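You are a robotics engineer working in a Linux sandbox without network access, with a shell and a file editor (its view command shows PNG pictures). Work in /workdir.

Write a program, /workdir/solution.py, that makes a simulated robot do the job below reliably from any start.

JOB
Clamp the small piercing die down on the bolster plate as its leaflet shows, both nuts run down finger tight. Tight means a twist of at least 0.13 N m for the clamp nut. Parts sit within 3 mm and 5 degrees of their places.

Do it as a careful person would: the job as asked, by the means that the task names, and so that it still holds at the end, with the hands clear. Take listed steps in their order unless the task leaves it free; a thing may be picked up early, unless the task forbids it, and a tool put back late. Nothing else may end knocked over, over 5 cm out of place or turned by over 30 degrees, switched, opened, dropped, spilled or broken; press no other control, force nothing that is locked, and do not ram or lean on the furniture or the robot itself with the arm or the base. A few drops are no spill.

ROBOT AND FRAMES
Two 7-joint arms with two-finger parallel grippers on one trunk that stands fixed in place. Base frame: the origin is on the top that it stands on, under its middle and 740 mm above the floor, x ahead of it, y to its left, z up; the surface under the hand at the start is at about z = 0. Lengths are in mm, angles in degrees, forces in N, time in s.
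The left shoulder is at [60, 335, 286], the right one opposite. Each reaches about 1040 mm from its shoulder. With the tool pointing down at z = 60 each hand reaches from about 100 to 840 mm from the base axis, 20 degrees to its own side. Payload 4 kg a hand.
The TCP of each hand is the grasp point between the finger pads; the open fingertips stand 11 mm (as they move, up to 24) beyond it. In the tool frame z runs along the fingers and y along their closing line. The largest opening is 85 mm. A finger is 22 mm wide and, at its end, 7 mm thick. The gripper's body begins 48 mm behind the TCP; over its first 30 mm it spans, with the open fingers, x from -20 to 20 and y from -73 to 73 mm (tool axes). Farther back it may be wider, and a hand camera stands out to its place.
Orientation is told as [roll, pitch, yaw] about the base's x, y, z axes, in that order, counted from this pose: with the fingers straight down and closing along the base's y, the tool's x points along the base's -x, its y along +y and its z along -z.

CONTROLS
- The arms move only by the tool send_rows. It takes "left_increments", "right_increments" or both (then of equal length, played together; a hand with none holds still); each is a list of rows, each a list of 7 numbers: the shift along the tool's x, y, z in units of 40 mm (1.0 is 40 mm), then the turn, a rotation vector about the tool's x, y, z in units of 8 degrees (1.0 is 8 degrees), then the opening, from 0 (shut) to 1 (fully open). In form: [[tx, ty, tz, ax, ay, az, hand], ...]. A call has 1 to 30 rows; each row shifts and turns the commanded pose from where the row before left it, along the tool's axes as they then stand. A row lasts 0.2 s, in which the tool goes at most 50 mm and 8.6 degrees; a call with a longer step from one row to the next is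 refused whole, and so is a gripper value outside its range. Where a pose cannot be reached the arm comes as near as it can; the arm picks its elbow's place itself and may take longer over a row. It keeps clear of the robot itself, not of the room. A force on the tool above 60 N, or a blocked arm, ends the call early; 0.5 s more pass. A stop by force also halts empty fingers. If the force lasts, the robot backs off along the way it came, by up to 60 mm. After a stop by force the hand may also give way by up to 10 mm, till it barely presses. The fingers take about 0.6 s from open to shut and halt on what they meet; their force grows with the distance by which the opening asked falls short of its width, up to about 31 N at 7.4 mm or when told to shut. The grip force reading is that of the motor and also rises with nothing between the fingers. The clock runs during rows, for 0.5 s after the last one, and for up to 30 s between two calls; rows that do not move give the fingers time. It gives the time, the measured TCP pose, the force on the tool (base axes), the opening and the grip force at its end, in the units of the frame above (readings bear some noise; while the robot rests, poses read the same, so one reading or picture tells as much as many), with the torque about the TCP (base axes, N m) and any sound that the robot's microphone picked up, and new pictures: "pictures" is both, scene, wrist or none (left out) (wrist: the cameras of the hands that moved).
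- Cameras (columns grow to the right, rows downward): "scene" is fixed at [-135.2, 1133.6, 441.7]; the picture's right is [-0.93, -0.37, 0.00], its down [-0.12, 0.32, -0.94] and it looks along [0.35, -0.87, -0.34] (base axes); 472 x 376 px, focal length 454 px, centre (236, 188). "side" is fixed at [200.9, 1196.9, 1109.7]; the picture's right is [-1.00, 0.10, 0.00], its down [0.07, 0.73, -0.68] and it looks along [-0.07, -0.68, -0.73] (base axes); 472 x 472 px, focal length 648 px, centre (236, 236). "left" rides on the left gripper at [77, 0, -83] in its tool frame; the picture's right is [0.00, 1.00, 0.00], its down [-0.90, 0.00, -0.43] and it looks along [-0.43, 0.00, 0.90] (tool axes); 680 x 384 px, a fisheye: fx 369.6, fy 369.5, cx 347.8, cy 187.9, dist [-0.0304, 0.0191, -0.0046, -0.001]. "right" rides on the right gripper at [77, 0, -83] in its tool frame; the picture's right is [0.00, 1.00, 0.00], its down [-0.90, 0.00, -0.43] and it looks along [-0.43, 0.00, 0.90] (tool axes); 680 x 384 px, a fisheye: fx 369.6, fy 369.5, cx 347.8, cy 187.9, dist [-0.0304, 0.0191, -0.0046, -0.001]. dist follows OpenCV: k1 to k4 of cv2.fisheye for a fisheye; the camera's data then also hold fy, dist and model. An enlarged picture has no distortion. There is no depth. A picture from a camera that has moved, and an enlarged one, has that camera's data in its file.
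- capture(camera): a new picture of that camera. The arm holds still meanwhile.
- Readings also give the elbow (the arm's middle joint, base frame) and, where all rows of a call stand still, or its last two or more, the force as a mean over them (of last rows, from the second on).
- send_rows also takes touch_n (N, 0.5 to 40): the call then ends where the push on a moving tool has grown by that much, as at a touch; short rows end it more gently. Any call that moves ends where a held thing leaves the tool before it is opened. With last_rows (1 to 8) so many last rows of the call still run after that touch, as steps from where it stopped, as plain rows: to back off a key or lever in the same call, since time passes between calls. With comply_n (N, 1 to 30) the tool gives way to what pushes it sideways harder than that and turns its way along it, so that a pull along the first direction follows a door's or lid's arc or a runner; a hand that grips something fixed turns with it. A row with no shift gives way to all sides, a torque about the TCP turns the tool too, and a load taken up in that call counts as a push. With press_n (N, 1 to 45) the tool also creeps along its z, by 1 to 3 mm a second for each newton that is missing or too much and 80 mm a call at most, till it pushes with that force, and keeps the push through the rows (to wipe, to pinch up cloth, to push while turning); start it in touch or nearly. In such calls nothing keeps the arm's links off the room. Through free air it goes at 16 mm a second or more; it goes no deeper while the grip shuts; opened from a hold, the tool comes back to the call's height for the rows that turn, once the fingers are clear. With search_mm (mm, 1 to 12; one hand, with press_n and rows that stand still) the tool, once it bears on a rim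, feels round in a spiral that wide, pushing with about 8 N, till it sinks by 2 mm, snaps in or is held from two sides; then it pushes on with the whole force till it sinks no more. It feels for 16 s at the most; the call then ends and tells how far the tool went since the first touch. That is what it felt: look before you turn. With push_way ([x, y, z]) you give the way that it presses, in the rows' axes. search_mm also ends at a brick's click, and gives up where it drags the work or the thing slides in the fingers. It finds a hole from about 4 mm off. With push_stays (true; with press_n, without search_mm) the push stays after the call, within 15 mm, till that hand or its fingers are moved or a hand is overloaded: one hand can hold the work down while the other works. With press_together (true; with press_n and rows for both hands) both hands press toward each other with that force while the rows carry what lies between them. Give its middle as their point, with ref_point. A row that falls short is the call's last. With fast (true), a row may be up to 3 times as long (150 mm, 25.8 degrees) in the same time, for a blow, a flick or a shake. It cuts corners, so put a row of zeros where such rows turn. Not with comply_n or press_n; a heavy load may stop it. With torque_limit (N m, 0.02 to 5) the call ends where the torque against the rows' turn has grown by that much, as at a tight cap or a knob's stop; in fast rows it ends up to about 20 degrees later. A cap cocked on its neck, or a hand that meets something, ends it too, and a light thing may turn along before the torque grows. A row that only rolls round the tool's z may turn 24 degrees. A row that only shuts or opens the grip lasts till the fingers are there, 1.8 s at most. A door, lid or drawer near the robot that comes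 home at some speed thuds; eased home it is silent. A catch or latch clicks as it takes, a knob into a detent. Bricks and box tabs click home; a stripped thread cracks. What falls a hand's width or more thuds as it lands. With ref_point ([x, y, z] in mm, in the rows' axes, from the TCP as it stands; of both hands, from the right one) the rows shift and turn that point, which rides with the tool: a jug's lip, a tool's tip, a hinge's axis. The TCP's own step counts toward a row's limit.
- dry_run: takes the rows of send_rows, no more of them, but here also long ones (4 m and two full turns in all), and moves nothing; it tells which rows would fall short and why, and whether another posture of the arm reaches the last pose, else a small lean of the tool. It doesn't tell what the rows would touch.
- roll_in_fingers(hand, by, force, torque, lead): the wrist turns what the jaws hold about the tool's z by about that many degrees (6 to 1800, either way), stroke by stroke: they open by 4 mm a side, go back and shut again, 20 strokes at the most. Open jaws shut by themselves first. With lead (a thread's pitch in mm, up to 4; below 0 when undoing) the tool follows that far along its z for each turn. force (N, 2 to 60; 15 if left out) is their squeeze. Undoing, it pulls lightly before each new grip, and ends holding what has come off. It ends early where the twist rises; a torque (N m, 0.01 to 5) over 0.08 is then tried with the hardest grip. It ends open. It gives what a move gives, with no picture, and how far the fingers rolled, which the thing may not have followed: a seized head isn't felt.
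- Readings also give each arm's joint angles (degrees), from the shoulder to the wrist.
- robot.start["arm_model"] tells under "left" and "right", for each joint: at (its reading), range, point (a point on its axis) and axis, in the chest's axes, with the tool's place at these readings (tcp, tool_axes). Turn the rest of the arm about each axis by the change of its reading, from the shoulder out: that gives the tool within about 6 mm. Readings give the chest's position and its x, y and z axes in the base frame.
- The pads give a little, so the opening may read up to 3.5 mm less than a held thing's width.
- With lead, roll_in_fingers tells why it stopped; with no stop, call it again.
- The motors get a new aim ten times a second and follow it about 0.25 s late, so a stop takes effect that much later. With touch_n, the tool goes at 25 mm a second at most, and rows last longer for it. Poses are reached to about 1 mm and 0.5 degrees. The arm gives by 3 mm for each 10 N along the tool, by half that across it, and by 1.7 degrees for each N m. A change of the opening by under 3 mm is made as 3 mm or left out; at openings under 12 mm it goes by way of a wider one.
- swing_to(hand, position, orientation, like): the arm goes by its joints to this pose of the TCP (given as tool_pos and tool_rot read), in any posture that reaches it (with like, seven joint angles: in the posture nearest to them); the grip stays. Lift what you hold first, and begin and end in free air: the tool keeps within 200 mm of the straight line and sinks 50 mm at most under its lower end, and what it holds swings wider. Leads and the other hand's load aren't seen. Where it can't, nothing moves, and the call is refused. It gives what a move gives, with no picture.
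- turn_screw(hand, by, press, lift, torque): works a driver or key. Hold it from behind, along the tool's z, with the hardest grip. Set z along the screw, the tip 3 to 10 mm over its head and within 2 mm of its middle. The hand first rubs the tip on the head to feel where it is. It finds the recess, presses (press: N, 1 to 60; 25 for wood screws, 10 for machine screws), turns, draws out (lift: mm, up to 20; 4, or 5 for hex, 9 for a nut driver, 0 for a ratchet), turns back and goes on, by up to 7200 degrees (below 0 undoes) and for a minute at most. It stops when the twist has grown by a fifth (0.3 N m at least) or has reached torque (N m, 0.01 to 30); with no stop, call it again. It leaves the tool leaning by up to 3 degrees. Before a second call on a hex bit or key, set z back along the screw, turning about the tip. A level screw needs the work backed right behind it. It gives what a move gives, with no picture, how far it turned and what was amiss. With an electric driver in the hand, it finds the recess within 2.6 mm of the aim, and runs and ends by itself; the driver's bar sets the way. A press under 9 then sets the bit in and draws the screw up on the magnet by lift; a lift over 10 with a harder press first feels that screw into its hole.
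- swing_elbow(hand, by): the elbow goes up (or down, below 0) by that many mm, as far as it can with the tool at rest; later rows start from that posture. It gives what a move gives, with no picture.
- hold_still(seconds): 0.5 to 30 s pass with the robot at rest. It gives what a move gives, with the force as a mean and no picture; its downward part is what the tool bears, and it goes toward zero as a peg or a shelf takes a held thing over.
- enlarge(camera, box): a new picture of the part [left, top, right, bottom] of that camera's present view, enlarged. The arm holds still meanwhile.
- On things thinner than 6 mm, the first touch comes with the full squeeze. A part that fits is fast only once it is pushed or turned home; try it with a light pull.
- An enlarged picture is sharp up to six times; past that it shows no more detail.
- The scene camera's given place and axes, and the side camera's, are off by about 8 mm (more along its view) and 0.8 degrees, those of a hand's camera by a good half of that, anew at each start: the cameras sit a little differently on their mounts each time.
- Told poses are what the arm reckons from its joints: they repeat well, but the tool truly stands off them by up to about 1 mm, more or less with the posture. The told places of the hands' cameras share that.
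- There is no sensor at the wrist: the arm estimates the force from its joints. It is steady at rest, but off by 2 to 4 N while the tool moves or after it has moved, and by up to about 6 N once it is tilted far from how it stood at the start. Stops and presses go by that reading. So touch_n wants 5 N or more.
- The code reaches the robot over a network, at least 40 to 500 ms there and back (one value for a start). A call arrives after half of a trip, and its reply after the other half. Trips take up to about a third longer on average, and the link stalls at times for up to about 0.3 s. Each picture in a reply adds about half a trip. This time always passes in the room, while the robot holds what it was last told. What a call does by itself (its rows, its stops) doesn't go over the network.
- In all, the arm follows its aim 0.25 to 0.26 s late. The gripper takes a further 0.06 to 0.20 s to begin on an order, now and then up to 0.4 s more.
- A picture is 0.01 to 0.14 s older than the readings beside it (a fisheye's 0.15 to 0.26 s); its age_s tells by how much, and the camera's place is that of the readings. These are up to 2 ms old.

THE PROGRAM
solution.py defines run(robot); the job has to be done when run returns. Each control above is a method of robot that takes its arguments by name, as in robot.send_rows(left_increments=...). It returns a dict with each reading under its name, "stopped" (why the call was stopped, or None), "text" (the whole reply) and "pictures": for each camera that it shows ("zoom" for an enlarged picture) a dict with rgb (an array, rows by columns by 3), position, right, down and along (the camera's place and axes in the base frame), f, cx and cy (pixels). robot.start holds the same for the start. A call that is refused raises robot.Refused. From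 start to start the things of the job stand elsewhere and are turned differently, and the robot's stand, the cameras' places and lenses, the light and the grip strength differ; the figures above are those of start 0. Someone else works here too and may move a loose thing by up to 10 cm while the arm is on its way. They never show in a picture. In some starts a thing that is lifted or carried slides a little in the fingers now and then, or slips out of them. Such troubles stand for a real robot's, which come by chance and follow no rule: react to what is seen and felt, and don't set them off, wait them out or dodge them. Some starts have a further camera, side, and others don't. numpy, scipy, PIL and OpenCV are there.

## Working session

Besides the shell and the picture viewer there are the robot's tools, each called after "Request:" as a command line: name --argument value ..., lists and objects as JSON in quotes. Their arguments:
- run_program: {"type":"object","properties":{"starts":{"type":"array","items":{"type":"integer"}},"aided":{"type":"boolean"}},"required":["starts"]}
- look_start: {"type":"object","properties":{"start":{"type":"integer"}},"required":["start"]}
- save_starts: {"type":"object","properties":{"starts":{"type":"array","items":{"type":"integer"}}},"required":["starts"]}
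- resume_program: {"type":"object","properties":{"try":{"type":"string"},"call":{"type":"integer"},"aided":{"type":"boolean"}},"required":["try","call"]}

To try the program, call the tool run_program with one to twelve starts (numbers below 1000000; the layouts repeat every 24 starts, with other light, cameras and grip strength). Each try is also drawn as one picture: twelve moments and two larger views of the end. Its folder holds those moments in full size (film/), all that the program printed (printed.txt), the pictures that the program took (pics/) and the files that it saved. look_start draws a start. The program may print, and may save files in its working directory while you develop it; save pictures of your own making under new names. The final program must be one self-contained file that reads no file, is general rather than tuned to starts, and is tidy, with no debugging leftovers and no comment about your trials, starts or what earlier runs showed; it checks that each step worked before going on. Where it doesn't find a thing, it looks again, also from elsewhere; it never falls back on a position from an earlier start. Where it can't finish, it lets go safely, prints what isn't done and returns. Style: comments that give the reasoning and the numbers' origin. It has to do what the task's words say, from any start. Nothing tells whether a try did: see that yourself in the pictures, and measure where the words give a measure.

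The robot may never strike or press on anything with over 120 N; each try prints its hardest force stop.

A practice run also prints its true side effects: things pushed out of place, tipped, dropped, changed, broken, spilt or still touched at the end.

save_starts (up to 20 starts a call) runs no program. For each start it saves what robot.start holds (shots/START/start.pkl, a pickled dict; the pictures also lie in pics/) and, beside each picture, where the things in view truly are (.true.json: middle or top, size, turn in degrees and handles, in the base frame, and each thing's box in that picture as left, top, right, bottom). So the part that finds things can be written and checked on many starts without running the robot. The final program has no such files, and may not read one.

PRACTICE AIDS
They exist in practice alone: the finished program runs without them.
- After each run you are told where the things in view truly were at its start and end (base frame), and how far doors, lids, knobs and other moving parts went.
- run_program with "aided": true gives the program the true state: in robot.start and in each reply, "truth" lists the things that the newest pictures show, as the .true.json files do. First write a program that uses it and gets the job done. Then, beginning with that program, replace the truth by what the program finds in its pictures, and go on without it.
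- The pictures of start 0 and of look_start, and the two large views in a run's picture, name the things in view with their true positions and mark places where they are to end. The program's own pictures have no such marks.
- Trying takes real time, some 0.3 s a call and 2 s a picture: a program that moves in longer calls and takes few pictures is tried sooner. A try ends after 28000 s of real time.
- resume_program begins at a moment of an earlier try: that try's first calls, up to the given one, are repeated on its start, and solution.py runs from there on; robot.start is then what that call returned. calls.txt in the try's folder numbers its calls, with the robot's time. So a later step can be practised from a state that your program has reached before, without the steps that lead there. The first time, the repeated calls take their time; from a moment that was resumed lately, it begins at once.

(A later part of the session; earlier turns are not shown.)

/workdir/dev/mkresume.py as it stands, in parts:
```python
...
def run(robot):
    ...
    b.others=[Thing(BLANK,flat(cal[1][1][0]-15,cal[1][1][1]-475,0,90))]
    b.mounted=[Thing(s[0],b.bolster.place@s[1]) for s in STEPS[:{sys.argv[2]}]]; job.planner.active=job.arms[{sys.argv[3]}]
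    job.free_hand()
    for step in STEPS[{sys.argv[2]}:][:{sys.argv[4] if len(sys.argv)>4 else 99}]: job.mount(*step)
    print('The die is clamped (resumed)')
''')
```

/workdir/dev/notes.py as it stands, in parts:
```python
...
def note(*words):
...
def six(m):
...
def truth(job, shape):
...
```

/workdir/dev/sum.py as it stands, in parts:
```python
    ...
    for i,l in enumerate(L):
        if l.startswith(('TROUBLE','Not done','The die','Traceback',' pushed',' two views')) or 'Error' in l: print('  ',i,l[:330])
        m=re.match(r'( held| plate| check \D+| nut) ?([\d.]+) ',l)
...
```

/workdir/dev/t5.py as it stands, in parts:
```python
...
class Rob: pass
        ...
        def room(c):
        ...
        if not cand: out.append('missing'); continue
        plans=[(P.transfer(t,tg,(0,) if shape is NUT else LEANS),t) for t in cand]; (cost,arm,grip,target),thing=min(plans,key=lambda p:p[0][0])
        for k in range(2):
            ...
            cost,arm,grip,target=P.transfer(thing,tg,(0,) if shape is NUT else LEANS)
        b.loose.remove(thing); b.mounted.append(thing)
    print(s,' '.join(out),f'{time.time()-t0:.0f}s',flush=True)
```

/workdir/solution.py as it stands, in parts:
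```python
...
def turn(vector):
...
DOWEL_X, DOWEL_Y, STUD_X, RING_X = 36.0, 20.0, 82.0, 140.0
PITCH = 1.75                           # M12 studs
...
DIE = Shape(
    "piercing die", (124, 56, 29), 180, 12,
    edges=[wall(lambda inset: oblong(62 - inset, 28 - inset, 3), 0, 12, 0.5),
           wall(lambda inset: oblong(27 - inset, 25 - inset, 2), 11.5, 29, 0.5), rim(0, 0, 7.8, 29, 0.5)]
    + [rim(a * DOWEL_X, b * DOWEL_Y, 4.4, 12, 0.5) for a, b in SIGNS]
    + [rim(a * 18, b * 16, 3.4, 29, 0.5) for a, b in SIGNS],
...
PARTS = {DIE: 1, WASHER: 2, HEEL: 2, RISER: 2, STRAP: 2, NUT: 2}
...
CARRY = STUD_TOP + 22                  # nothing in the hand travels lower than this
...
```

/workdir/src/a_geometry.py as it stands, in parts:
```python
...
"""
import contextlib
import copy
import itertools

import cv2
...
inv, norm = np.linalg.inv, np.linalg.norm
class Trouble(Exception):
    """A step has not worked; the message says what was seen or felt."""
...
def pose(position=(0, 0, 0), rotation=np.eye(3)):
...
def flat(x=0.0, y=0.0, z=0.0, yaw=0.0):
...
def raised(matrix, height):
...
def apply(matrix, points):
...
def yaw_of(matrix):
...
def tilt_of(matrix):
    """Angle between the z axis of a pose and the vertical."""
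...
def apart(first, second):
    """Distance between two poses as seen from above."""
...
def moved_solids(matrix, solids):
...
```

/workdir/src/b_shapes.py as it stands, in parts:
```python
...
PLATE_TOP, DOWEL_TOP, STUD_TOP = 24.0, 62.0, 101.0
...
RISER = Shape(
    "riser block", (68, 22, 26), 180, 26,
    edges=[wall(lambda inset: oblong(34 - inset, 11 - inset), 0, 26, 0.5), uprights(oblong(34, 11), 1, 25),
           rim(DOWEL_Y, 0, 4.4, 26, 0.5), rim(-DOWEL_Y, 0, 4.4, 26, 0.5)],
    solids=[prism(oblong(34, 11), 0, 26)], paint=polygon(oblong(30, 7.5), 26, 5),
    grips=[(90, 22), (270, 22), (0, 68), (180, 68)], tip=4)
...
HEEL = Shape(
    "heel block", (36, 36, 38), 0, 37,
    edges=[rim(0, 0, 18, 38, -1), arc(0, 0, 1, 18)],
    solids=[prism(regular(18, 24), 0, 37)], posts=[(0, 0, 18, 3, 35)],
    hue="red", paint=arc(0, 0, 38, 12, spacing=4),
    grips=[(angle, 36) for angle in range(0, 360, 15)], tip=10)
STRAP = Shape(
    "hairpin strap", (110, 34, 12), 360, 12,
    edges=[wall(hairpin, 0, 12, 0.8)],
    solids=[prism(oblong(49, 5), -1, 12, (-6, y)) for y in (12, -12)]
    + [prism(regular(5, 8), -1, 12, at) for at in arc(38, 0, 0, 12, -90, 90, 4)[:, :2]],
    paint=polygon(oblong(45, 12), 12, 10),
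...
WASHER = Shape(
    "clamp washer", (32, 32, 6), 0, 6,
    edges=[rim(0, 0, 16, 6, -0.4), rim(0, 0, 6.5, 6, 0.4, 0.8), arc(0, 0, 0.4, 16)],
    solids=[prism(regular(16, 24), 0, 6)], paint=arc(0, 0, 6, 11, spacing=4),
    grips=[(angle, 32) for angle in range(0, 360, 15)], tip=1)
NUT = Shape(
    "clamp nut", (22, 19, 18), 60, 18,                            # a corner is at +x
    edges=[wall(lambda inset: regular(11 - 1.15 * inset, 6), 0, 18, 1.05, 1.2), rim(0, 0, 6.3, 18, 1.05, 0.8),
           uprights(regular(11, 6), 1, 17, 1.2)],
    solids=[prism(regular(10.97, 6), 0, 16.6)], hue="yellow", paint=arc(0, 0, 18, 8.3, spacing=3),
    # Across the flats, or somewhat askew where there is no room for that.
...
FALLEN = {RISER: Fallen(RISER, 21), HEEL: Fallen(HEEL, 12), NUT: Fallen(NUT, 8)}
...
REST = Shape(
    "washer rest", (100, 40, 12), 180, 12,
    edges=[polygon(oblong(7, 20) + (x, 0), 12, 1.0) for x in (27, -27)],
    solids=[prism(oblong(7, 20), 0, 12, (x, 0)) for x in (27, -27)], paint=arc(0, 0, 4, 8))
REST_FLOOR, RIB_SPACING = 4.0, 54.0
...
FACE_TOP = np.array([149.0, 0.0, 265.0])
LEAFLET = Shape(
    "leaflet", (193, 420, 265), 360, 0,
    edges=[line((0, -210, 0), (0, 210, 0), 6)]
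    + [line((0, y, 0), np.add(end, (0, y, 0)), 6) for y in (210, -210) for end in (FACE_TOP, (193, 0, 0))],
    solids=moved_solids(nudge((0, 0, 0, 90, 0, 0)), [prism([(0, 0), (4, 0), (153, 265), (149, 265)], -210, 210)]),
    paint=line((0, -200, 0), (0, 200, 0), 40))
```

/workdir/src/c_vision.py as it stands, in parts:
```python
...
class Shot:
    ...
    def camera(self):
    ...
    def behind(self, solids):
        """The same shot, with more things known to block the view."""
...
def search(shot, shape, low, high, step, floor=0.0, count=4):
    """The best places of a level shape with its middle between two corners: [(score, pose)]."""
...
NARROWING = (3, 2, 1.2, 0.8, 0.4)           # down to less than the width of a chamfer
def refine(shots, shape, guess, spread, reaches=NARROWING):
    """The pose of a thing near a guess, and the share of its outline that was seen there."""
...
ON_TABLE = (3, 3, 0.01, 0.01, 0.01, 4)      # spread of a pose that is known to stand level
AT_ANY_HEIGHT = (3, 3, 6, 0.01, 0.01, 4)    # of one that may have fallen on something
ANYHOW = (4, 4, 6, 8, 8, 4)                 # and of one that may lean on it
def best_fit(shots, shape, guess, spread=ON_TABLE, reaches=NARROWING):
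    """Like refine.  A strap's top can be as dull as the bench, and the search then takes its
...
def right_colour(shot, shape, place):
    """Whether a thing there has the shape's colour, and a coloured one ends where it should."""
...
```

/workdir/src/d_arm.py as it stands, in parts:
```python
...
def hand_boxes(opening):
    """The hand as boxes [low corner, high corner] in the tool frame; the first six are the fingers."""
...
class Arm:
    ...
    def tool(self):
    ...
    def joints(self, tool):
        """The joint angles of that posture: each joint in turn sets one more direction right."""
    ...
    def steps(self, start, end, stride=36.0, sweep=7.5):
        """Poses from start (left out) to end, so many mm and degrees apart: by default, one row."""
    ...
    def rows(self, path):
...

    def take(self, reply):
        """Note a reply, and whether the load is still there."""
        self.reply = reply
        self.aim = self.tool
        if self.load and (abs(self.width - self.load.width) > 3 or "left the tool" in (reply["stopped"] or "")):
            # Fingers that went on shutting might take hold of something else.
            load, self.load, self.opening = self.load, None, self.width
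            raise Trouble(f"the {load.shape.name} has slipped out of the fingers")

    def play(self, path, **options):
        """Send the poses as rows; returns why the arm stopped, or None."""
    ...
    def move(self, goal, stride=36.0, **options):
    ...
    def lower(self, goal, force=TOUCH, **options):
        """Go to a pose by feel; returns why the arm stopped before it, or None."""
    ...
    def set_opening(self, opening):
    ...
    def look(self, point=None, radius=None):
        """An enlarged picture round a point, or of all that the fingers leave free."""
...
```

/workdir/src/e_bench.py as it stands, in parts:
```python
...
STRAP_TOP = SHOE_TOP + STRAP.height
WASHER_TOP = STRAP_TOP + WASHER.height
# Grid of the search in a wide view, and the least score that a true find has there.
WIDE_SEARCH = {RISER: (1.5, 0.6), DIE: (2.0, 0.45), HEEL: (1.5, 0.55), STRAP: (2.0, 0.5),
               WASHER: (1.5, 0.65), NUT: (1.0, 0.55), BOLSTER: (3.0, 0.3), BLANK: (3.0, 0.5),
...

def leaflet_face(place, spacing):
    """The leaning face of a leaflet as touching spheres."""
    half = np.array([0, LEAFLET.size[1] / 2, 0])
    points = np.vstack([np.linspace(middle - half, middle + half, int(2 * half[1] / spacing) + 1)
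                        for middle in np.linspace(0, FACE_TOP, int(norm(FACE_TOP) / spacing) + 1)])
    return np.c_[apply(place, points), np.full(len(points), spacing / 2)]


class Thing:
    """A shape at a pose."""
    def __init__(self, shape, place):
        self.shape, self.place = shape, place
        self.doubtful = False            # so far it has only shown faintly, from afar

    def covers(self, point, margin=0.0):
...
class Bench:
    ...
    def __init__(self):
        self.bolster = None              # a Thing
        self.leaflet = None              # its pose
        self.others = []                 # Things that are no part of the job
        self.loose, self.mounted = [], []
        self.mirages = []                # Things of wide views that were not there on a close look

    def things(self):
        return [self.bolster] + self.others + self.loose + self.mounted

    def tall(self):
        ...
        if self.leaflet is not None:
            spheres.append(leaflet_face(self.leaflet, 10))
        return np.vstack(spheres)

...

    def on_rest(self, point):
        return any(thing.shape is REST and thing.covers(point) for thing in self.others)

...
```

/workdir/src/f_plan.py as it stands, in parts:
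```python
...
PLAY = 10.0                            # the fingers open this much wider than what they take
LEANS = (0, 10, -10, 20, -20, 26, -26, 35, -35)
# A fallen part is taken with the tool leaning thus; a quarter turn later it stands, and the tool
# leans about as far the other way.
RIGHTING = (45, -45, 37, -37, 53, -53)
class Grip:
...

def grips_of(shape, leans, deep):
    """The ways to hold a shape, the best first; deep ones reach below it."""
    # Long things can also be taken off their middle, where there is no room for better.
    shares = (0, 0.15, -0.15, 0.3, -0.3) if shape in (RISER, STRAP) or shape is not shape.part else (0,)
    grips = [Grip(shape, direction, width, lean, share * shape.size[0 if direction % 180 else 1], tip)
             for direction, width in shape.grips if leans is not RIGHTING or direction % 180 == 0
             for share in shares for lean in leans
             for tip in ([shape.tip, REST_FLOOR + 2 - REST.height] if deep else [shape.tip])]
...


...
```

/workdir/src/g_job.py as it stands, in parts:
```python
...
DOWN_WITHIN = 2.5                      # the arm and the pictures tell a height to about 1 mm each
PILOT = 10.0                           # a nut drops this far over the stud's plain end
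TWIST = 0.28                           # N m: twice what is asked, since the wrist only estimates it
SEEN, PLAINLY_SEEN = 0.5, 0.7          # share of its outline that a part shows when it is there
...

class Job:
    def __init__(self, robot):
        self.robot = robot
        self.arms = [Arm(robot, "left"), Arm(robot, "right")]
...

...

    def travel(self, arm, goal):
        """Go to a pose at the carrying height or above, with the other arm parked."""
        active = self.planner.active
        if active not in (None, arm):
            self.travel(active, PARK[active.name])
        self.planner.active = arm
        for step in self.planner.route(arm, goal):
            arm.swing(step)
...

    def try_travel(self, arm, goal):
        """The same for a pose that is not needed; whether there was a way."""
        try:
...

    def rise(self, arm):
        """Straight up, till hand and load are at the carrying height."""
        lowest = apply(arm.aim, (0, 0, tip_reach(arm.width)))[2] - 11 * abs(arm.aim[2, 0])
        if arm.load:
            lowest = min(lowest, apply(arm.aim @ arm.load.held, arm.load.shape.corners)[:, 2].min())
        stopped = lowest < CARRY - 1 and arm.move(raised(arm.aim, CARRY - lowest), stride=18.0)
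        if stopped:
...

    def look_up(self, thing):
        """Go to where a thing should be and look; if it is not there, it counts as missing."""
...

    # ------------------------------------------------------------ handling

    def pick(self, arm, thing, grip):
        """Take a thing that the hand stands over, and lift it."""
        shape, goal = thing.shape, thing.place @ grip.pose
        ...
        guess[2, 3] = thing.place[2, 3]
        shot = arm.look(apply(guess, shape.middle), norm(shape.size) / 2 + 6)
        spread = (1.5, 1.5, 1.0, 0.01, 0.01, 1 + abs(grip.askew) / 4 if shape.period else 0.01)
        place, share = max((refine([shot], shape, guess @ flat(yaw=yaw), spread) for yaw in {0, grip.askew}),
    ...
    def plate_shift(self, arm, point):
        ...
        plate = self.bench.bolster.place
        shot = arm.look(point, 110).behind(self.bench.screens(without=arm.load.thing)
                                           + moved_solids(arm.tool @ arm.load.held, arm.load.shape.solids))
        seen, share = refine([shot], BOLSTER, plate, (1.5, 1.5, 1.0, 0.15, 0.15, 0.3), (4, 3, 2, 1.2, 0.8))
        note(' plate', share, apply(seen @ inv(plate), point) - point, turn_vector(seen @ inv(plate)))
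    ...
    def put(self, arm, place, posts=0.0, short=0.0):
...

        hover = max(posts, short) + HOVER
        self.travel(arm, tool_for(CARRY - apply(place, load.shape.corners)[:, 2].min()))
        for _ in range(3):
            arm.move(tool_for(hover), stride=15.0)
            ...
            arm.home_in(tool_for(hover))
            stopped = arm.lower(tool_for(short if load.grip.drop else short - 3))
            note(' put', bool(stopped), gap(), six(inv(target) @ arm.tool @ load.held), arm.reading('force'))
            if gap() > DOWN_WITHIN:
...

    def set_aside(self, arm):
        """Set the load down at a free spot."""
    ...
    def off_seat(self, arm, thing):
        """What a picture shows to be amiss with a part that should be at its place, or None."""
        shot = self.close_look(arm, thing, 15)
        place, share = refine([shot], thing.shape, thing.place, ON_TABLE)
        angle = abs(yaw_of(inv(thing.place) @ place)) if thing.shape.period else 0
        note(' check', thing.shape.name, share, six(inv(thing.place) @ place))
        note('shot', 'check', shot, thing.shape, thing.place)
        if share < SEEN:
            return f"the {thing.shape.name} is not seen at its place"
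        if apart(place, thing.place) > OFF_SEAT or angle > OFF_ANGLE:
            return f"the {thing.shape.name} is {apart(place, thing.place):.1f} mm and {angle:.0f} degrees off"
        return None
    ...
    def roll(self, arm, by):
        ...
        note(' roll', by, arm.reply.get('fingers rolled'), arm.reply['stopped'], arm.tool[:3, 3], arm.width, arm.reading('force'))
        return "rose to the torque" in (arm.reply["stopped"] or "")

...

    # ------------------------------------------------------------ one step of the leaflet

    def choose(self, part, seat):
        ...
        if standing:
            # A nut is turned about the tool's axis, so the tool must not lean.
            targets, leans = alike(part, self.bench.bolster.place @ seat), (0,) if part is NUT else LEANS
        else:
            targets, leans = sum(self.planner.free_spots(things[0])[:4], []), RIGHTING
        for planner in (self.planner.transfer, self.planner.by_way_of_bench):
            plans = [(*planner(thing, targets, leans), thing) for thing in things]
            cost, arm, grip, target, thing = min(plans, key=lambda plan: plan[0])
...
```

```bash
cd /workdir && cat > dev/sub.py <<'E'
def sub(path, a, b):
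    path='/workdir/src/'+path; s=open(path).read(); assert s.count(a)==1,(path,a,s.count(a)); open(path,'w').write(s.replace(a,b))
E
python3 - <<'E'
exec(open('dev/sub.py').read())
sub('e_bench.py','''def leaflet_face(place, spacing):
    """The leaning face of a leaflet as touching spheres."""
    half = np.array([0, LEAFLET.size[1] / 2, 0])
    points = np.vstack([np.linspace(middle - half, middle + half, int(2 * half[1] / spacing) + 1)
                        for middle in np.linspace(0, FACE_TOP, int(norm(FACE_TOP) / spacing) + 1)])
    return np.c_[apply(place, points), np.full(len(points), spacing / 2)]''','''def leaflet_face(place, spacing, inset=0.0):
    """The leaning face of a leaflet as touching spheres, drawn back from the front and the sides if asked."""
    half = np.array([0, LEAFLET.size[1] / 2 - inset, 0])
    points = np.vstack([np.linspace(middle - half, middle + half, int(2 * half[1] / spacing) + 1)
                        for middle in np.linspace(0, FACE_TOP, int(norm(FACE_TOP) / spacing) + 1)])
    return np.c_[apply(place @ flat(inset), points), np.full(len(points), spacing / 2)]''')
sub('e_bench.py','''        self.leaflet = None              # its pose
''','''        self.leaflet = None              # its pose
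        self.brush = 0.0                 # how far the hand may push it aside
''')
sub('e_bench.py','leaflet_face(self.leaflet, 10))','leaflet_face(self.leaflet, 10, self.brush))')
sub('g_job.py','''        for planner in (self.planner.transfer, self.planner.by_way_of_bench):
            plans''','''        # The leaflet is a loose card, so a part that has rolled against it can still be reached.
        for self.bench.brush, planner in itertools.product((0, 12), (self.planner.transfer, self.planner.by_way_of_bench)):
            plans''')
sub('f_plan.py','''    # Long things can also be taken off their middle, where there is no room for better.
    shares = (0, 0.15, -0.15, 0.3, -0.3) if shape in (RISER, STRAP) or shape is not shape.part else (0,)
    grips = [Grip(shape, direction, width, lean, share * shape.size[0 if direction % 180 else 1], tip)
             for direction, width in shape.grips if leans is not RIGHTING or direction % 180 == 0
             for share in shares for lean in leans''','''    # Things can also be taken off their middle, where there is no room for better.
    shares = (0,) if leans is UPRIGHT else (0, 0.15, -0.15, 0.3, -0.3) if shape.period else (0, 0.2, -0.2)
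    grips = [Grip(shape, direction, width, lean, share * shape.size[0 if direction % 180 else 1], tip)
             for direction, width in shape.grips if leans is not RIGHTING or direction % 180 == 0
             for share in shares for lean in leans''')
sub('f_plan.py','''LEANS = (0, 10, -10, 20, -20, 26, -26, 35, -35)
''','''LEANS = (0, 10, -10, 20, -20, 26, -26, 35, -35)
UPRIGHT = (0,)                         # and in the middle: for a nut, which is turned about the tool's axis
''')
sub('g_job.py','''            # A nut is turned about the tool's axis, so the tool must not lean.
            targets, leans = alike(part, self.bench.bolster.place @ seat), (0,) if part is NUT else LEANS''','''            targets, leans = alike(part, self.bench.bolster.place @ seat), UPRIGHT if part is NUT else LEANS''')
sub('f_plan.py','def grips_of(shape, leans, deep):','@functools.cache\ndef grips_of(shape, leans, deep):')
sub('a_geometry.py','import copy\n','import copy\nimport functools\n')
E
sed -i 's/(0,) if shape is NUT/UPRIGHT if shape is NUT/g' dev/t5.py; python3 --version; time python3 dev/t5.py 3 7 | cut -c1-400; dev/build.sh /tmp/tail.py
```

```text
Python 3.13.15
3 risL risL/-10 dieR heeL heeR strR strR wasR(1.8)D wasRD nutL nutL 5s
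7 risL risR(1.3) dieL/-20(2.5) heeL heeL strL strL wasL(1.7)D wasLD nutL nutLa10(1.2) 2s
real	0m7.604s
user	0m7.393s
sys	0m0.400s
```

Request:
resume_program --try "028_start3" --call 528 --aided true

```text
start 3: the program ran to its end; ended at 1480 s after 153 calls; force stops 0; side effects: none; picture: runs/033_start3/film.png
truly, at the start (base frame, mm): piercing die middle [121.0, 133.0, 15.0], turned 0.0 degrees; riser block middle [387.0, 438.0, 13.0], turned -154.0 degrees; heel block middle [190.0, 211.0, 19.0], turned 152.0 degrees; hairpin strap middle [187.0, 0.0, 6.0], turned 90.0 degrees; clamp washer middle [394.0, -41.0, 15.0], turned -95.0 degrees; riser block middle [242.0, 515.0, 13.0], turned 29.0 degrees; heel block middle [317.0, 587.0, 19.0], turned 147.0 degrees; hairpin strap middle [546.0, -54.0, 6.0], turned 120.0 degrees; clamp washer middle [390.0, -95.0, 15.0], turned -95.0 degrees; clamp nut middle [492.0, 44.0, 9.0], turned -82.0 degrees; clamp nut middle [223.0, -184.0, 9.0], turned -147.0 degrees; clamping leaflet middle [556.0, 304.0, 133.0], turned -85.0 degrees; washer rest middle [392.0, -68.0, 6.0], turned -95.0 degrees; trial blank middle [331.0, -305.0, 40.0], turned -90.0 degrees; blank stand middle [346.0, -305.0, 20.0], turned -90.0 degrees; die insert middle [226.0, -285.0, 7.0], turned 90.0 degrees
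truly, at the end (base frame, mm): piercing die middle [346.0, 170.0, 65.0], turned -90.0 degrees; riser block middle [346.0, 206.0, 37.0], turned 90.0 degrees; heel block middle [346.0, 30.0, 43.0], turned 122.0 degrees; hairpin strap middle [346.0, 273.0, 68.0], turned 90.0 degrees; clamp washer middle [345.0, 252.0, 77.0], turned -6.0 degrees; riser block middle [346.0, 134.0, 37.0], turned 90.0 degrees; heel block middle [346.0, 310.0, 43.0], turned -33.0 degrees; hairpin strap middle [346.0, 68.0, 68.0], turned -90.0 degrees; clamp washer middle [346.0, 88.0, 77.0], turned 1.0 degrees; clamp nut middle [346.0, 88.0, 89.0], turned 108.0 degrees; clamp nut middle [346.0, 252.0, 89.0], turned -75.0 degrees; washer rest middle [393.0, -68.0, 6.0], turned -92.0 degrees; clamping leaflet middle [556.0, 304.0, 133.0], turned -85.0 degrees; die insert middle [226.0, -365.0, 7.0], turned -90.0 degrees; trial blank middle [331.0, -305.0, 40.0], turned -90.0 degrees; blank stand middle [346.0, -305.0, 20.0], turned -90.0 degrees
The die is clamped (resumed)
```

```bash
cd /workdir && cut -c1-170 runs/033_start3/notes.txt
```

```text
stock clamp nut True 1.59 [508.95  69.7    0.  ] 0.0
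spot clamp nut False [0.46, 0.38] [0.39]
spot clamp nut True [0.76, 0.46] [0.96]
PLAN clamp nut left transfer 4.42 22.0 -45 0 0.0 [508.81  77.44  -0.  ] [ 540. -100.    0.]
spot clamp nut False [0.79, 0.44] [0.47, 0.51]
spot clamp nut True [0.73, 0.41] [0.95, 0.3]
PLAN clamp nut left transfer 3.71 22.0 -45 0 0.0 [509.41  76.52   0.  ] [ 540. -100.    0.]
 down None [ 0.01 -0.03  0.36 -0.2   0.3  -0.3 ] [ 0.3 -0.8 -0.8]
 grip 22.0 22.0 [ 0.18  0.06  0.05 -0.2   0.3  -0.3 ] [-0.3 -0.2 -1.1]
 held 0.97 [ 0.13  0.22  0.42  0.    0.   -0.38]
 in hand [1.0, 0.94, 0.69, 0.65, 0.59] [-0.02  0.02  0.01 -0.06 -0.03 -0.04] 22.0
 put False 0.15 [-0.83 -0.18  0.15  0.02  0.12  0.34] [0.5 2.4 4.3]
PLAN clamp nut left transfer 0.0 19.0 0 0.0 0.0 [ 540. -100.    0.] [345.48  88.64  79.88]
spot clamp nut False [0.98, 0.16] [0.98]
spot clamp nut True [0.56, 0.4] [0.58]
PLAN clamp nut left transfer 0.0 19.0 0 0.0 0.0 [541.29 -99.85   0.  ] [345.48  88.64  79.88]
 down None [ 0.05 -0.02  0.55  0.2  -0.1   0.44] [-0.4  0.2 -1.3]
 grip 18.6 19.0 [-0.14  0.03 -0.65  0.2  -0.1  -0.06] [-2.   0.5 -2.5]
 held 0.93 [-0.05 -0.12  0.27 -0.   -0.   -0.16]
 in hand [0.96, 0.91, 0.41, 0.24, 0.18] [-0.02  0.02  0.07 -0.06 -0.07 -0.01] 18.6
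 plate 0.92 [ 0.68 -0.9   0.53] [ 0.04  0.03 -0.24]
 put True -0.58 [ 0.51 -0.24 10.42 -0.19  0.06  0.05] [ 0.8 -0.3  2.2]
 roll 360 360.0 None [345.9  87.9 117.8] 29.3 [ 0.1  1.1 -1.7]
 nut 0.93 [ 0.2   0.05  8.89 -0.    0.    0.67]
 roll 1800 830.0 None [345.8  87.8 115.4] 29.3 [ 1.1  2.6 -1.5]
 nut 0.98 [-0.11  0.32  4.86 -0.    0.   10.78]
 roll 1359 900.0 None [345.9  88.7 110.6] 29.3 [ 0.2  0.  -1.1]
 nut 0.97 [-0.06  0.13  0.5  -0.    0.   11.13]
 roll 462 70.0 the twist at the wrist rose to the torque asked for [345.5  87.8 109.8] 29.3 [-0.4  0.8 -1.1]
 nut 0.92 [ 0.24  0.09  0.34  0.    0.   49.38]
 roll 430 2.0 the twist at the wrist rose to the torque asked for [345.2  87.7 110.3] 29.3 [ 0.4  1.8 -1.3]
```

View /workdir/runs/033_start3/film.png

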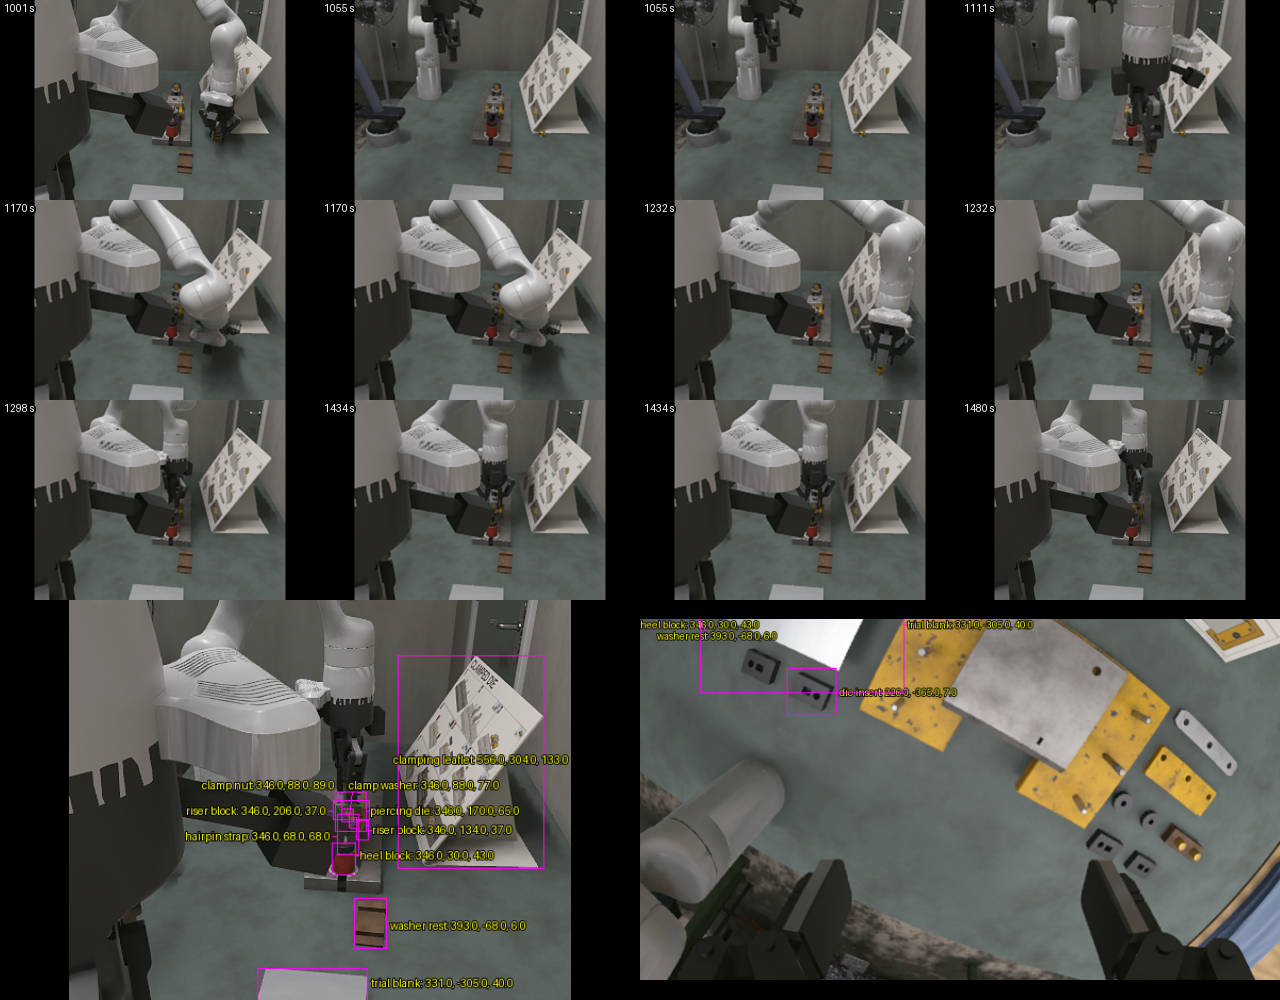

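```bash
cd /workdir && cp -r src src_033 && python3 - <<'E'
exec(open('dev/sub.py').read())
# --- arm: where the load left the hand
sub('d_arm.py','''            load, self.load, self.opening = self.load, None, self.width
''','''            load, self.load, self.opening = self.load, None, self.width
            load.thing.place, load.thing.doubtful = self.tool @ load.held @ inv(load.grip.frame), True
''')
# --- bench
sub('e_bench.py','''        self.doubtful = False            # so far it has only shown faintly, from afar
''','''        self.doubtful = False            # it has only shown faintly from afar, or was last seen falling
''')
sub('e_bench.py','''        self.loose, self.mounted = [], []
''','''        self.loose, self.mounted = [], {}    # Things; the mounted ones by the number of their step
''')
sub('e_bench.py','self.others + self.loose + self.mounted','self.others + self.loose + list(self.mounted.values())')
sub('e_bench.py','''    def on_rest(self, point):''','''    def floors(self, thing):
        """The heights at which a part may have come to lie, round about where it is thought to be."""
        floors = {0} | {round(other.place[2, 3] + top) for other in [self.bolster, *self.mounted.values()]
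                        if other.covers(thing.place[:3, 3], 25) for top in (other.shape.level, other.shape.height)}
        if thing.shape is WASHER:
            floors |= {REST_FLOOR, REST.height}
        if thing.shape is NUT and WASHER_TOP in floors:
            floors.add(ON_PILOT)
        return sorted(floors)

    def on_rest(self, point):''')
sub('e_bench.py','''WASHER_TOP = STRAP_TOP + WASHER.height
''','''WASHER_TOP = STRAP_TOP + WASHER.height
ON_PILOT = STUD_TOP - 10.0             # a nut drops over the stud's plain end till its foot is here
''')
# --- job
s=open('src/g_job.py').read()
a=s.index('    def look_up(self, thing):'); b=s.index('    # ------------------------------------------------------------ handling')
s=s[:a]+'''    def go_to_see(self, thing):
        """Take a hand to where its camera has a good view of a thing; returns that arm, or None."""
        return next((arm for arm, view in self.planner.views_of(thing) if self.try_travel(arm, view)), None)

    def look_up(self, thing):
        """Go to where a thing should be and look; if it is not there, it counts as missing."""
        if thing.doubtful:
            thing.place = flat(*thing.place[:2, 3], np.mean(self.bench.floors(thing)), yaw_of(thing.place))
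        arm = self.go_to_see(thing)
        if not (arm and self.spot(arm, thing)):
            self.bench.lose(thing)

    def close_look(self, arm, thing, margin):
        shot = arm.look(apply(thing.place, thing.shape.middle), thing.shape.radius + margin)
        return shot.behind(self.bench.screens(without=thing))

    def spot(self, arm, thing):
        """Look closely for a thing where it was last seen, standing or on its side; whether it is there."""
        part, spot = thing.shape.part, thing.place[:2, 3]
        # What falls from the hand bounces by up to about 40 mm.
        reach, floors = (45, self.bench.floors(thing)) if thing.doubtful else (24, [thing.place[2, 3]])
        shots, fits = [self.close_look(arm, thing, reach + 6)], {}
        note('shot', 'spot', shots[0], part, thing.place)
        for shape in (part, FALLEN[part]) if part in FALLEN else (part,):
            finds = [find for floor in floors for find in
                     search(shots[0], shape, spot - reach, spot + reach, WIDE_SEARCH[shape][0] / 2, floor, 3)]
            tried = [best_fit(shots, shape, place) for score, place in sorted(finds, key=lambda find: -find[0])[:6]
                     if not self.bench.taken(place, without=thing)
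                     and (score > 0.85 or score > 0.35 and right_colour(shots[0], shape, place))]
            note('spot', shape.name, shape is not part, floors, sorted([round(find[0], 2) for find in finds])[::-1][:4], [round(fit[1], 2) for fit in tried])
            if tried:
                fits[shape] = max(tried, key=lambda fit: fit[1])
        if not fits:
            return False
        best, share = max(fits.values(), key=lambda fit: fit[1])
        if thing.doubtful or share < PLAINLY_SEEN:
            # It may lie higher, lower or aslant.  A second view from another side settles that.
            thing.place = best
            view = raised(arm.aim, 20)
            for yaw in (70, -70, 35, -35):
                if self.try_travel(arm, flat(*best[:2, 3], 0, yaw) @ flat(*-spot) @ view):
                    shots.append(self.close_look(arm, thing, 30))
                    note('shot', 'spot2', shots[1], part, thing.place)
                    break
            fits = {shape: self.fit_freely(shots, Thing(shape, place)) for shape, (place, _) in fits.items()}
        shape = max(fits, key=lambda shape: fits[shape][1] + 0.05 * (shape is thing.shape))
        place, share = fits[shape]
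        # The edges of a known thing can pass for a part that is sunk into it.
        if share < SEEN or self.bench.taken(place, without=thing):
            return False
        thing.seen_at(place, shape)
        return True

    def fit_freely(self, shots, guess):
        """Pose and share for a thing at any height and tilt, starting from a fit to the first shot."""
        shape, ray = guess.shape, guess.place[:3, 3] - shots[0].camera[:3, 3]
        free, share = max((best_fit(shots, shape, pose(ray * z / ray[2]) @ guess.place, ANYHOW, (6, 4) + NARROWING)
                           for z in (0, 6, -6, 12, -12)), key=lambda fit: fit[1])
        x, y, z = apply(free, shape.middle) - shape.middle
        ground = self.bench.ground(free[:3, 3])
        # More unknowns always fit a little better, so they have to earn their place.
        fits = [(0.15, free, share),
                (0.07, *refine(shots, shape, flat(x, y, max(z, ground), yaw_of(free)), AT_ANY_HEIGHT))]
        fits += [(0, *refine(shots, shape, flat(x, y, floor, yaw_of(free)), ON_TABLE))
                 for floor in {ground, *self.bench.floors(guess)} if floor == ground or abs(floor - z) < 6]
        note(' two views', shape is not shape.part, [round(fit[2], 2) for fit in fits], six(free))
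        return max((fit for fit in fits if apply(fit[1], shape.middle)[2] > ground + shape.height / 2 - 1.5),
                   key=lambda fit: fit[2] - fit[0])[1:]

'''+s[b:]
a=s.index('    # ------------------------------------------------------------ one step of the leaflet')
s=s[:a]+'''    # ------------------------------------------------------------ the steps of the leaflet

    def choose(self, part, seat):
        """The thing, arm, grip and target of the next move, and whether that target is the seat."""
        things = sorted((thing for thing in self.bench.loose if thing.shape.part is part),
                        key=lambda thing: apart(thing.place, seat))
        # One that lies on the bolster is in the way, so it goes first; next comes one that has fallen over.
        things = ([thing for thing in things if self.bench.bolster.covers(thing.place[:3, 3])][:1]
                  or [thing for thing in things if thing.shape is not part][:1] or things)
        standing = things[0].shape is part
        if standing:
            targets, leans = alike(part, seat), UPRIGHT if part is NUT else LEANS
            targets = [target for target in targets if nearly_at(things[0], target)] or targets
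        else:
            targets, leans = sum(self.planner.free_spots(things[0])[:4], []), RIGHTING
        # The leaflet is a loose card, so a part that has rolled against it can still be reached.
        for brush, planner in itertools.product((0, 12), (self.planner.transfer, self.planner.by_way_of_bench)):
            self.bench.brush = brush
            plans = [(*planner(thing, targets, leans), thing) for thing in things]
            cost, arm, grip, target, thing = min(plans, key=lambda plan: plan[0])
            if arm:
                note('PLAN', part.name, arm.name, planner.__name__, brush, cost, grip.width, grip.lean, grip.askew, grip.drop, thing.place[:3, 3], target[:3, 3])
                return thing, arm, grip, target, standing and planner == self.planner.transfer
        for thing in things:
            thing.doubtful = True        # perhaps it does not lie as it seemed to
            self.bench.lose(thing)
        raise Trouble(f"neither arm can get at the {part.name}")

    def move_part(self, number):
        """Take the part of a step to its seat, or else to a spot where it can be gripped better."""
        part, seat, posts = STEPS[number]
        seat, seen = self.bench.bolster.place @ seat, None
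        for _ in range(5):
            thing, arm, grip, target, direct = self.choose(part, seat)
            self.thing, arm.opening = thing, grip.opening
            with self.planner.trying(arm, thing.place @ grip.pose):
                self.travel(arm, grip.over(thing.place))
            if seen == (arm, thing):
                break
            if not self.spot(arm, thing):
                self.bench.lose(thing)
                raise Trouble(f"the {part.name} is not where it was")
            seen = arm, thing
        else:
            raise Trouble(f"no way to take the {part.name} holds good on a close look")
        self.take_hold(arm, thing, grip)
        if not direct:
            self.put(arm, target, short=grip.drop)
        elif nearly_at(thing, target):
            self.slide(arm, target)
        else:
            self.put(arm, target, max(0.0, posts - seat[2, 3]), ON_PILOT - WASHER_TOP if part is NUT else grip.drop)
        if direct and part is NUT:
            self.run_down(arm, thing.place)
        self.let_go(arm)
        if direct:
            thing.place = target
            amiss = part is not NUT and self.off_seat(arm, thing)
            if amiss:
                raise Trouble(amiss)
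            self.bench.loose.remove(thing)
            self.bench.mounted[number] = thing
        self.thing = None

    def inspect(self):
        """Look at the heel blocks and straps, which no dowel holds; any that has shifted counts as loose."""
        for number, thing in list(self.bench.mounted.items()):
            arm = thing.shape in (HEEL, STRAP) and self.go_to_see(thing)
            amiss = arm and self.off_seat(arm, thing)
            if amiss:
                print(f"To be set right: {amiss}.")
                self.bench.loose.append(self.bench.mounted.pop(number))
                thing.doubtful = True
                self.look_up(thing)

    def free_hand(self):
        """Set down whatever the working hand holds, and lift the hand clear."""
        arm = self.planner.active
        if arm is None:
            return
        with contextlib.suppress(Trouble):
            if arm.load:
                self.set_aside(arm)
                arm.load = None
        with contextlib.suppress(Trouble):
            if arm.load:
                arm.lower(raised(arm.aim, -arm.aim[2, 3]))
        with contextlib.suppress(Trouble):
            self.let_go(arm)

    def to_do(self):
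        return [number for number in range(len(STEPS)) if number not in self.bench.mounted]

    def mount_all(self):
        """Go through the steps in their order, taking up again whatever has gone wrong."""
        tries, shaken = collections.Counter(), False
        while self.to_do():
            number = self.to_do()[0]
            tries[number] += 1
            if tries[number] > 12:
                raise Trouble(f"the {STEPS[number][0].name} won't go on")
            try:
                if self.thing in self.bench.loose:
                    self.look_up(self.thing)
                # After a mishap, and before a nut makes things fast.
                if shaken or STEPS[number][0] is NUT:
                    self.inspect()
                if not self.restock():
                    break
                self.move_part(self.to_do()[0])
                shaken = False
            except Trouble as trouble:
                print(f"Trying again: {trouble}.")
                note('TROUBLE', trouble, self.planner.active.reply['time_s'], self.planner.active.tool[:3, 3], self.planner.active.reply['stopped'], truth(self, STEPS[number][0]))
                self.free_hand()
                shaken = True
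        if self.to_do():
            raise Trouble(f"a {self.bench.missing()[0].name} is nowhere to be seen")


def run(robot):
    job = Job(robot)
    try:
        job.get_bearings()
        job.mount_all()
        job.inspect()
    except Trouble as trouble:
        print(f"Giving up: {trouble}.")
        job.free_hand()
    with contextlib.suppress(Trouble):
        job.park()
    if job.to_do():
        print(f"Not done: {', '.join(STEPS[number][0].name for number in job.to_do())}.")
    else:
        print("The die is clamped: all parts are at their places and both nuts are tight.")
    note('END', final_truth(job))
'''
open('src/g_job.py','w').write(s)
sub('a_geometry.py','import contextlib\n','import collections\nimport contextlib\n')
sub('g_job.py','''PILOT = 10.0                           # a nut drops this far over the stud's plain end
''','')
sub('g_job.py','''

class Job:''','''

def nearly_at(thing, target):
    """Whether a thing stands so near a target, or on its thread over it, that it need not be lifted."""
    error = inv(target) @ thing.place
    return (apart(thing.place, target) < 12 and abs(yaw_of(error)) < 20 and tilt_of(error) < 5
            and error[2, 3] < DOWN_WITHIN + (thing.shape is NUT) * (ON_PILOT - WASHER_TOP))


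class Job:''')
sub('g_job.py','''        active = self.planner.active
        if active not in (None, arm):
            self.travel(active, PARK[active.name])
        self.planner.active = arm
''','''        if self.planner.active is not arm:
            self.park()
        self.planner.active = arm
''')
sub('g_job.py','''    def try_travel(self, arm, goal):
        """The same for a pose that is not needed; whether there was a way."""''','''    def park(self):
        arm = self.planner.active
        if arm:
            self.travel(arm, PARK[arm.name])

    def try_travel(self, arm, goal):
        """Travel to a pose that can be done without; whether there was a way."""''')
sub('g_job.py','''    def pick(self, arm, thing, grip):
        """Take a thing that the hand stands over, and lift it."""''','''    def take_hold(self, arm, thing, grip):
        """Grip a thing that the hand stands over."""''')
sub('g_job.py','''        shot = arm.look(apply(guess, shape.middle), norm(shape.size) / 2 + 6)
''','''        shot = arm.look(apply(guess, shape.middle), norm(shape.size) / 2 + 6).behind(self.bench.screens(without=thing))
''')
sub('g_job.py','''arm.width)
        self.rise(arm)

    def check_hold''','''arm.width)

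    def check_hold''')
sub('g_job.py','''        shot = arm.look(point, 110).behind(self.bench.screens(without=arm.load.thing)
                                           + moved_solids(arm.tool @ arm.load.held, arm.load.shape.solids))
''','''        shot = arm.look(point, 110).behind(self.bench.screens(without=arm.load and arm.load.thing))
        if arm.load:
            shot = shot.behind(moved_solids(arm.tool @ arm.load.held, arm.load.shape.solids))
''')
sub('g_job.py','''        hover = max(posts, short) + HOVER
''','''        hover = max(posts, short) + HOVER
        self.rise(arm)
''')
sub('g_job.py','''    def set_aside(self, arm):''','''    def slide(self, arm, place):
        """Shift the load to a place near by without lifting it, for something may lie on it."""
        target = arm.load.thing.place = self.plate_shift(arm, place[:3, 3]) @ place
        goal = target @ inv(arm.load.held)
        arm.lower(raised(goal, arm.tool[2, 3] - goal[2, 3]))
        note(' slid', arm.reply['stopped'], six(inv(target) @ arm.tool @ arm.load.held))

    def set_aside(self, arm):''')
sub('g_job.py','''        shot = self.close_look(arm, thing, 15)
        place, share = refine([shot], thing.shape, thing.place, ON_TABLE)
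        angle = abs(yaw_of(inv(thing.place) @ place)) if thing.shape.period else 0
        note(' check', thing.shape.name, share, six(inv(thing.place) @ place))
        note('shot', 'check', shot, thing.shape, thing.place)''','''        shot = self.close_look(arm, thing, 15)
        seat = self.plate_shift(arm, thing.place[:3, 3]) @ thing.place
        place, share = refine([shot], thing.shape, seat, ON_TABLE)
        angle = abs(yaw_of(inv(seat) @ place)) if thing.shape.period else 0
        note(' check', thing.shape.name, share, six(inv(seat) @ place))
        note('shot', 'check', shot, thing.shape, seat)''')
sub('g_job.py','''        if apart(place, thing.place) > OFF_SEAT or angle > OFF_ANGLE:
            return f"the {thing.shape.name} is {apart(place, thing.place):.1f} mm''','''        if apart(place, seat) > OFF_SEAT or angle > OFF_ANGLE:
            return f"the {thing.shape.name} is {apart(place, seat):.1f} mm''')
E
grep -n "robot\.\(send_rows\|swing_to\|roll_in\|enlarge\|dry_run\)" src/*.py | cut -c1-140
```

```text
src/d_arm.py:192:            self.take(self.robot.send_rows(**self.rows(part), **options))
src/d_arm.py:208:            self.take(self.robot.swing_to(hand=self.name, position=goal[:3, 3].tolist(),
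src/d_arm.py:230:        self.take(self.robot.send_rows(**self.rows([self.aim] * 3), press_n=10, search_mm=4, push_way=down))
src/d_arm.py:235:        return not self.robot.dry_run(**self.rows(some)).get(f"{self.name} hand would fall short")
src/d_arm.py:257:        picture = self.robot.enlarge(camera=self.name, box=box)["pictures"]["zoom"]
src/g_job.py:371:        arm.take(self.robot.roll_in_fingers(hand=arm.name, by=by, lead=float(np.sign(by) * PITCH), torque=TWIST))
```

```bash
cd /workdir && python3 - <<'E'
exec(open('dev/sub.py').read())
sub('d_arm.py','''    def take(self, reply):
        """Note a reply, and whether the load is still there."""
        self.reply = reply
        self.aim = self.tool
        if self.load and (abs(self.width - self.load.width) > 3 or "left the tool" in (reply["stopped"] or "")):
''','''    def ask(self, control, **arguments):
        try:
            return control(**arguments)
        except self.robot.Refused as refusal:
            raise Trouble(f"the {self.name} arm refuses: {refusal}") from refusal

    def act(self, control, **arguments):
        """Make a call that moves the arm, and see that the load is still there; returns why it stopped, or None."""
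        self.reply = self.ask(control, **arguments)
        self.aim, stopped = self.tool, self.reply["stopped"]
        if self.load and (abs(self.width - self.load.width) > 3 or "left the tool" in (stopped or "")):
''')
sub('d_arm.py','''has slipped out of the fingers")
''','''has slipped out of the fingers")
        return stopped
''')
sub('d_arm.py','''            self.take(self.robot.send_rows(**self.rows(part), **options))
            error = inv(self.tool) @ part[-1]
            if self.reply["stopped"] or norm(error[:3, 3]) > 10:
                return self.reply["stopped"] or "the arm fell short"
''','''            stopped = self.act(self.robot.send_rows, **self.rows(part), **options)
            error = inv(self.tool) @ part[-1]
            if stopped or norm(error[:3, 3]) > 10:
                return stopped or "the arm fell short"
''')
sub('d_arm.py','''        try:
            self.take(self.robot.swing_to(hand=self.name, position=goal[:3, 3].tolist(),
                                          orientation=angles.tolist(), like=self.joints(goal).tolist()))
        except self.robot.Refused as refusal:
            raise Trouble(f"the {self.name} arm cannot go there: {refusal}") from refusal
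        if self.reply["stopped"]:
            raise Trouble(f"the {self.name} arm stopped on its way: {self.reply['stopped']}")
''','''        stopped = self.act(self.robot.swing_to, hand=self.name, position=goal[:3, 3].tolist(),
                           orientation=angles.tolist(), like=self.joints(goal).tolist())
        if stopped:
            raise Trouble(f"the {self.name} arm stopped on its way: {stopped}")
''')
sub('d_arm.py','self.take(self.robot.send_rows(**self.rows([self.aim] * 3), press_n=10, search_mm=4, push_way=down))','self.act(self.robot.send_rows, **self.rows([self.aim] * 3), press_n=10, search_mm=4, push_way=down)')
sub('d_arm.py','self.robot.dry_run(**self.rows(some))','self.ask(self.robot.dry_run, **self.rows(some))')
sub('d_arm.py','self.robot.enlarge(camera=self.name, box=box)','self.ask(self.robot.enlarge, camera=self.name, box=box)')
sub('g_job.py','''        arm.take(self.robot.roll_in_fingers(hand=arm.name, by=by, lead=float(np.sign(by) * PITCH), torque=TWIST))
''','''        stopped = arm.act(self.robot.roll_in_fingers, hand=arm.name, by=by, lead=float(np.sign(by) * PITCH), torque=TWIST)
''')
sub('g_job.py','''"rose to the torque" in (arm.reply["stopped"] or "")''','''"rose to the torque" in (stopped or "")''')
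sub('g_job.py','''        """Look at the heel blocks and straps, which no dowel holds; any that has shifted counts as loose."""
        for number, thing in list(self.bench.mounted.items()):
            arm = thing.shape in (HEEL, STRAP) and self.go_to_see(thing)
''','''        """Look at the heel blocks and straps that no nut holds yet; any that has shifted counts as loose."""
        nuts = [thing.place for thing in self.bench.mounted.values() if thing.shape is NUT]
        for number, thing in list(self.bench.mounted.items()):
            free = thing.shape in (HEEL, STRAP) and all(apart(thing.place, nut) > STUD_X for nut in nuts)
            arm = free and self.go_to_see(thing)
''')
sub('g_job.py','''        job.mount_all()
        job.inspect()
''','''        job.mount_all()
''')
sub('g_job.py','''            stopped = arm.lower(tool_for(short if load.grip.drop else short - 3))
            note(' put', bool(stopped),''','''            arm.lower(tool_for(short if load.grip.drop else short - 3))
            note(' put', bool(arm.reply['stopped']),''')
E
cat >> dev/notes.py <<'E'


def final_truth(job):
    seen = {}
    for camera in ('scene', 'left', 'right'):
        for t in job.robot.capture(camera=camera).get('truth', []):
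            if t['name'] in [p.name for p in PARTS]:
                seen[tuple(t['centre'])] = (t['name'].split()[1], *map(int, t['centre']), int(t['yaw']), t.get('tilt'))
    return sorted(seen.values())
E
cat > dev/faults.py <<'E'


# dev only: lets parts fall, to exercise the recovery
RNG, CHANCE = [None], 0.45
_put = Job.put


def faulty_put(self, arm, place, posts=0.0, short=0.0):
    if RNG[0] is None:
        RNG[0] = np.random.default_rng(int(abs(self.robot.start['left_tool_pos'][0] * 10) + self.arms[0].mount[0, 3] * 1000))
    rng, load = RNG[0], arm.load
    if self.bench.bolster.covers(place[:3, 3]) and rng.random() < CHANCE * (0.4 if load.shape is DIE else 1):
        kind = rng.choice(['lift', 'tilt', 'tilt', 'carry', 'hover'])
        start = arm.aim
        if kind in ('lift', 'tilt'):
            arm.move(raised(start, 50))
            if kind == 'tilt':
                middle = pose(apply(arm.aim @ load.held, load.shape.middle))
                goal = middle @ pose(rotation=turn(arm.aim[:3, 1] * 25 * np.sign(-arm.aim[2, 0] + 1e-3) * -1)) @ inv(middle) @ arm.aim
                if self.planner.room(arm, goal, hand_boxes(arm.width), self.bench.spheres(without=load.thing))[0] > 3:
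                    arm.move(goal)
        else:
            self.rise(arm)
            goal = raised(place, CARRY - place[2, 3]) @ inv(load.held)
            if kind == 'carry':
                route = self.planner.route(arm, goal)
                path = [s for a, b in zip([arm.aim] + route, route) for s in arm.steps(a, b, 10.0)]
                self.travel(arm, path[int(rng.random() * len(path))])
            else:
                self.travel(arm, goal)
                arm.move(raised(place, max(posts, short) + 4 + 10 * rng.random()) @ inv(load.held))
        note('FAULT', kind, load.shape.name, arm.tool[:3, 3])
        arm.set_opening(arm.width + 8)
    return _put(self, arm, place, posts, short)


Job.put = faulty_put
E
python3 - <<'E'
s=open('/workdir/dev/mkresume.py').read()
s=s.replace("b.mounted=[Thing(s[0],b.bolster.place@s[1]) for s in STEPS[:{sys.argv[2]}]]","b.mounted={{n:Thing(s[0],b.bolster.place@s[1]) for n,s in enumerate(STEPS[:{sys.argv[2]}])}}")
s=s.replace("    for step in STEPS[{sys.argv[2]}:][:{sys.argv[4] if len(sys.argv)>4 else 99}]: job.mount(*step)\n","    job.to_do=lambda: [n for n in range(min(11,{sys.argv[2]}+{sys.argv[4] if len(sys.argv)>4 else 99})) if n not in b.mounted]\n    job.mount_all(); note('END',final_truth(job))\n")
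open('/workdir/dev/mkresume.py','w').write(s)
s=open('/workdir/dev/sum.py').read()
s=s.replace("startswith(('TROUBLE',","startswith(('TROUBLE','FAULT','END','Giving',' slid',")
open('/workdir/dev/sum.py','w').write(s)
E
sed -i 's/b.mounted.append(thing)/b.mounted[len(b.mounted)]=thing/' dev/t5.py; grep -n mounted dev/t5.py; python3 dev/t5.py 3 | cut -c1-200; dev/build.sh; python3 -c "exec(open('solution.py').read())"
```

```text
49:        b.loose.remove(thing); b.mounted[len(b.mounted)]=thing
3 risL risL/-10 dieR heeL heeR strR strR wasR(1.8)D wasRD nutL nutL 6s
```

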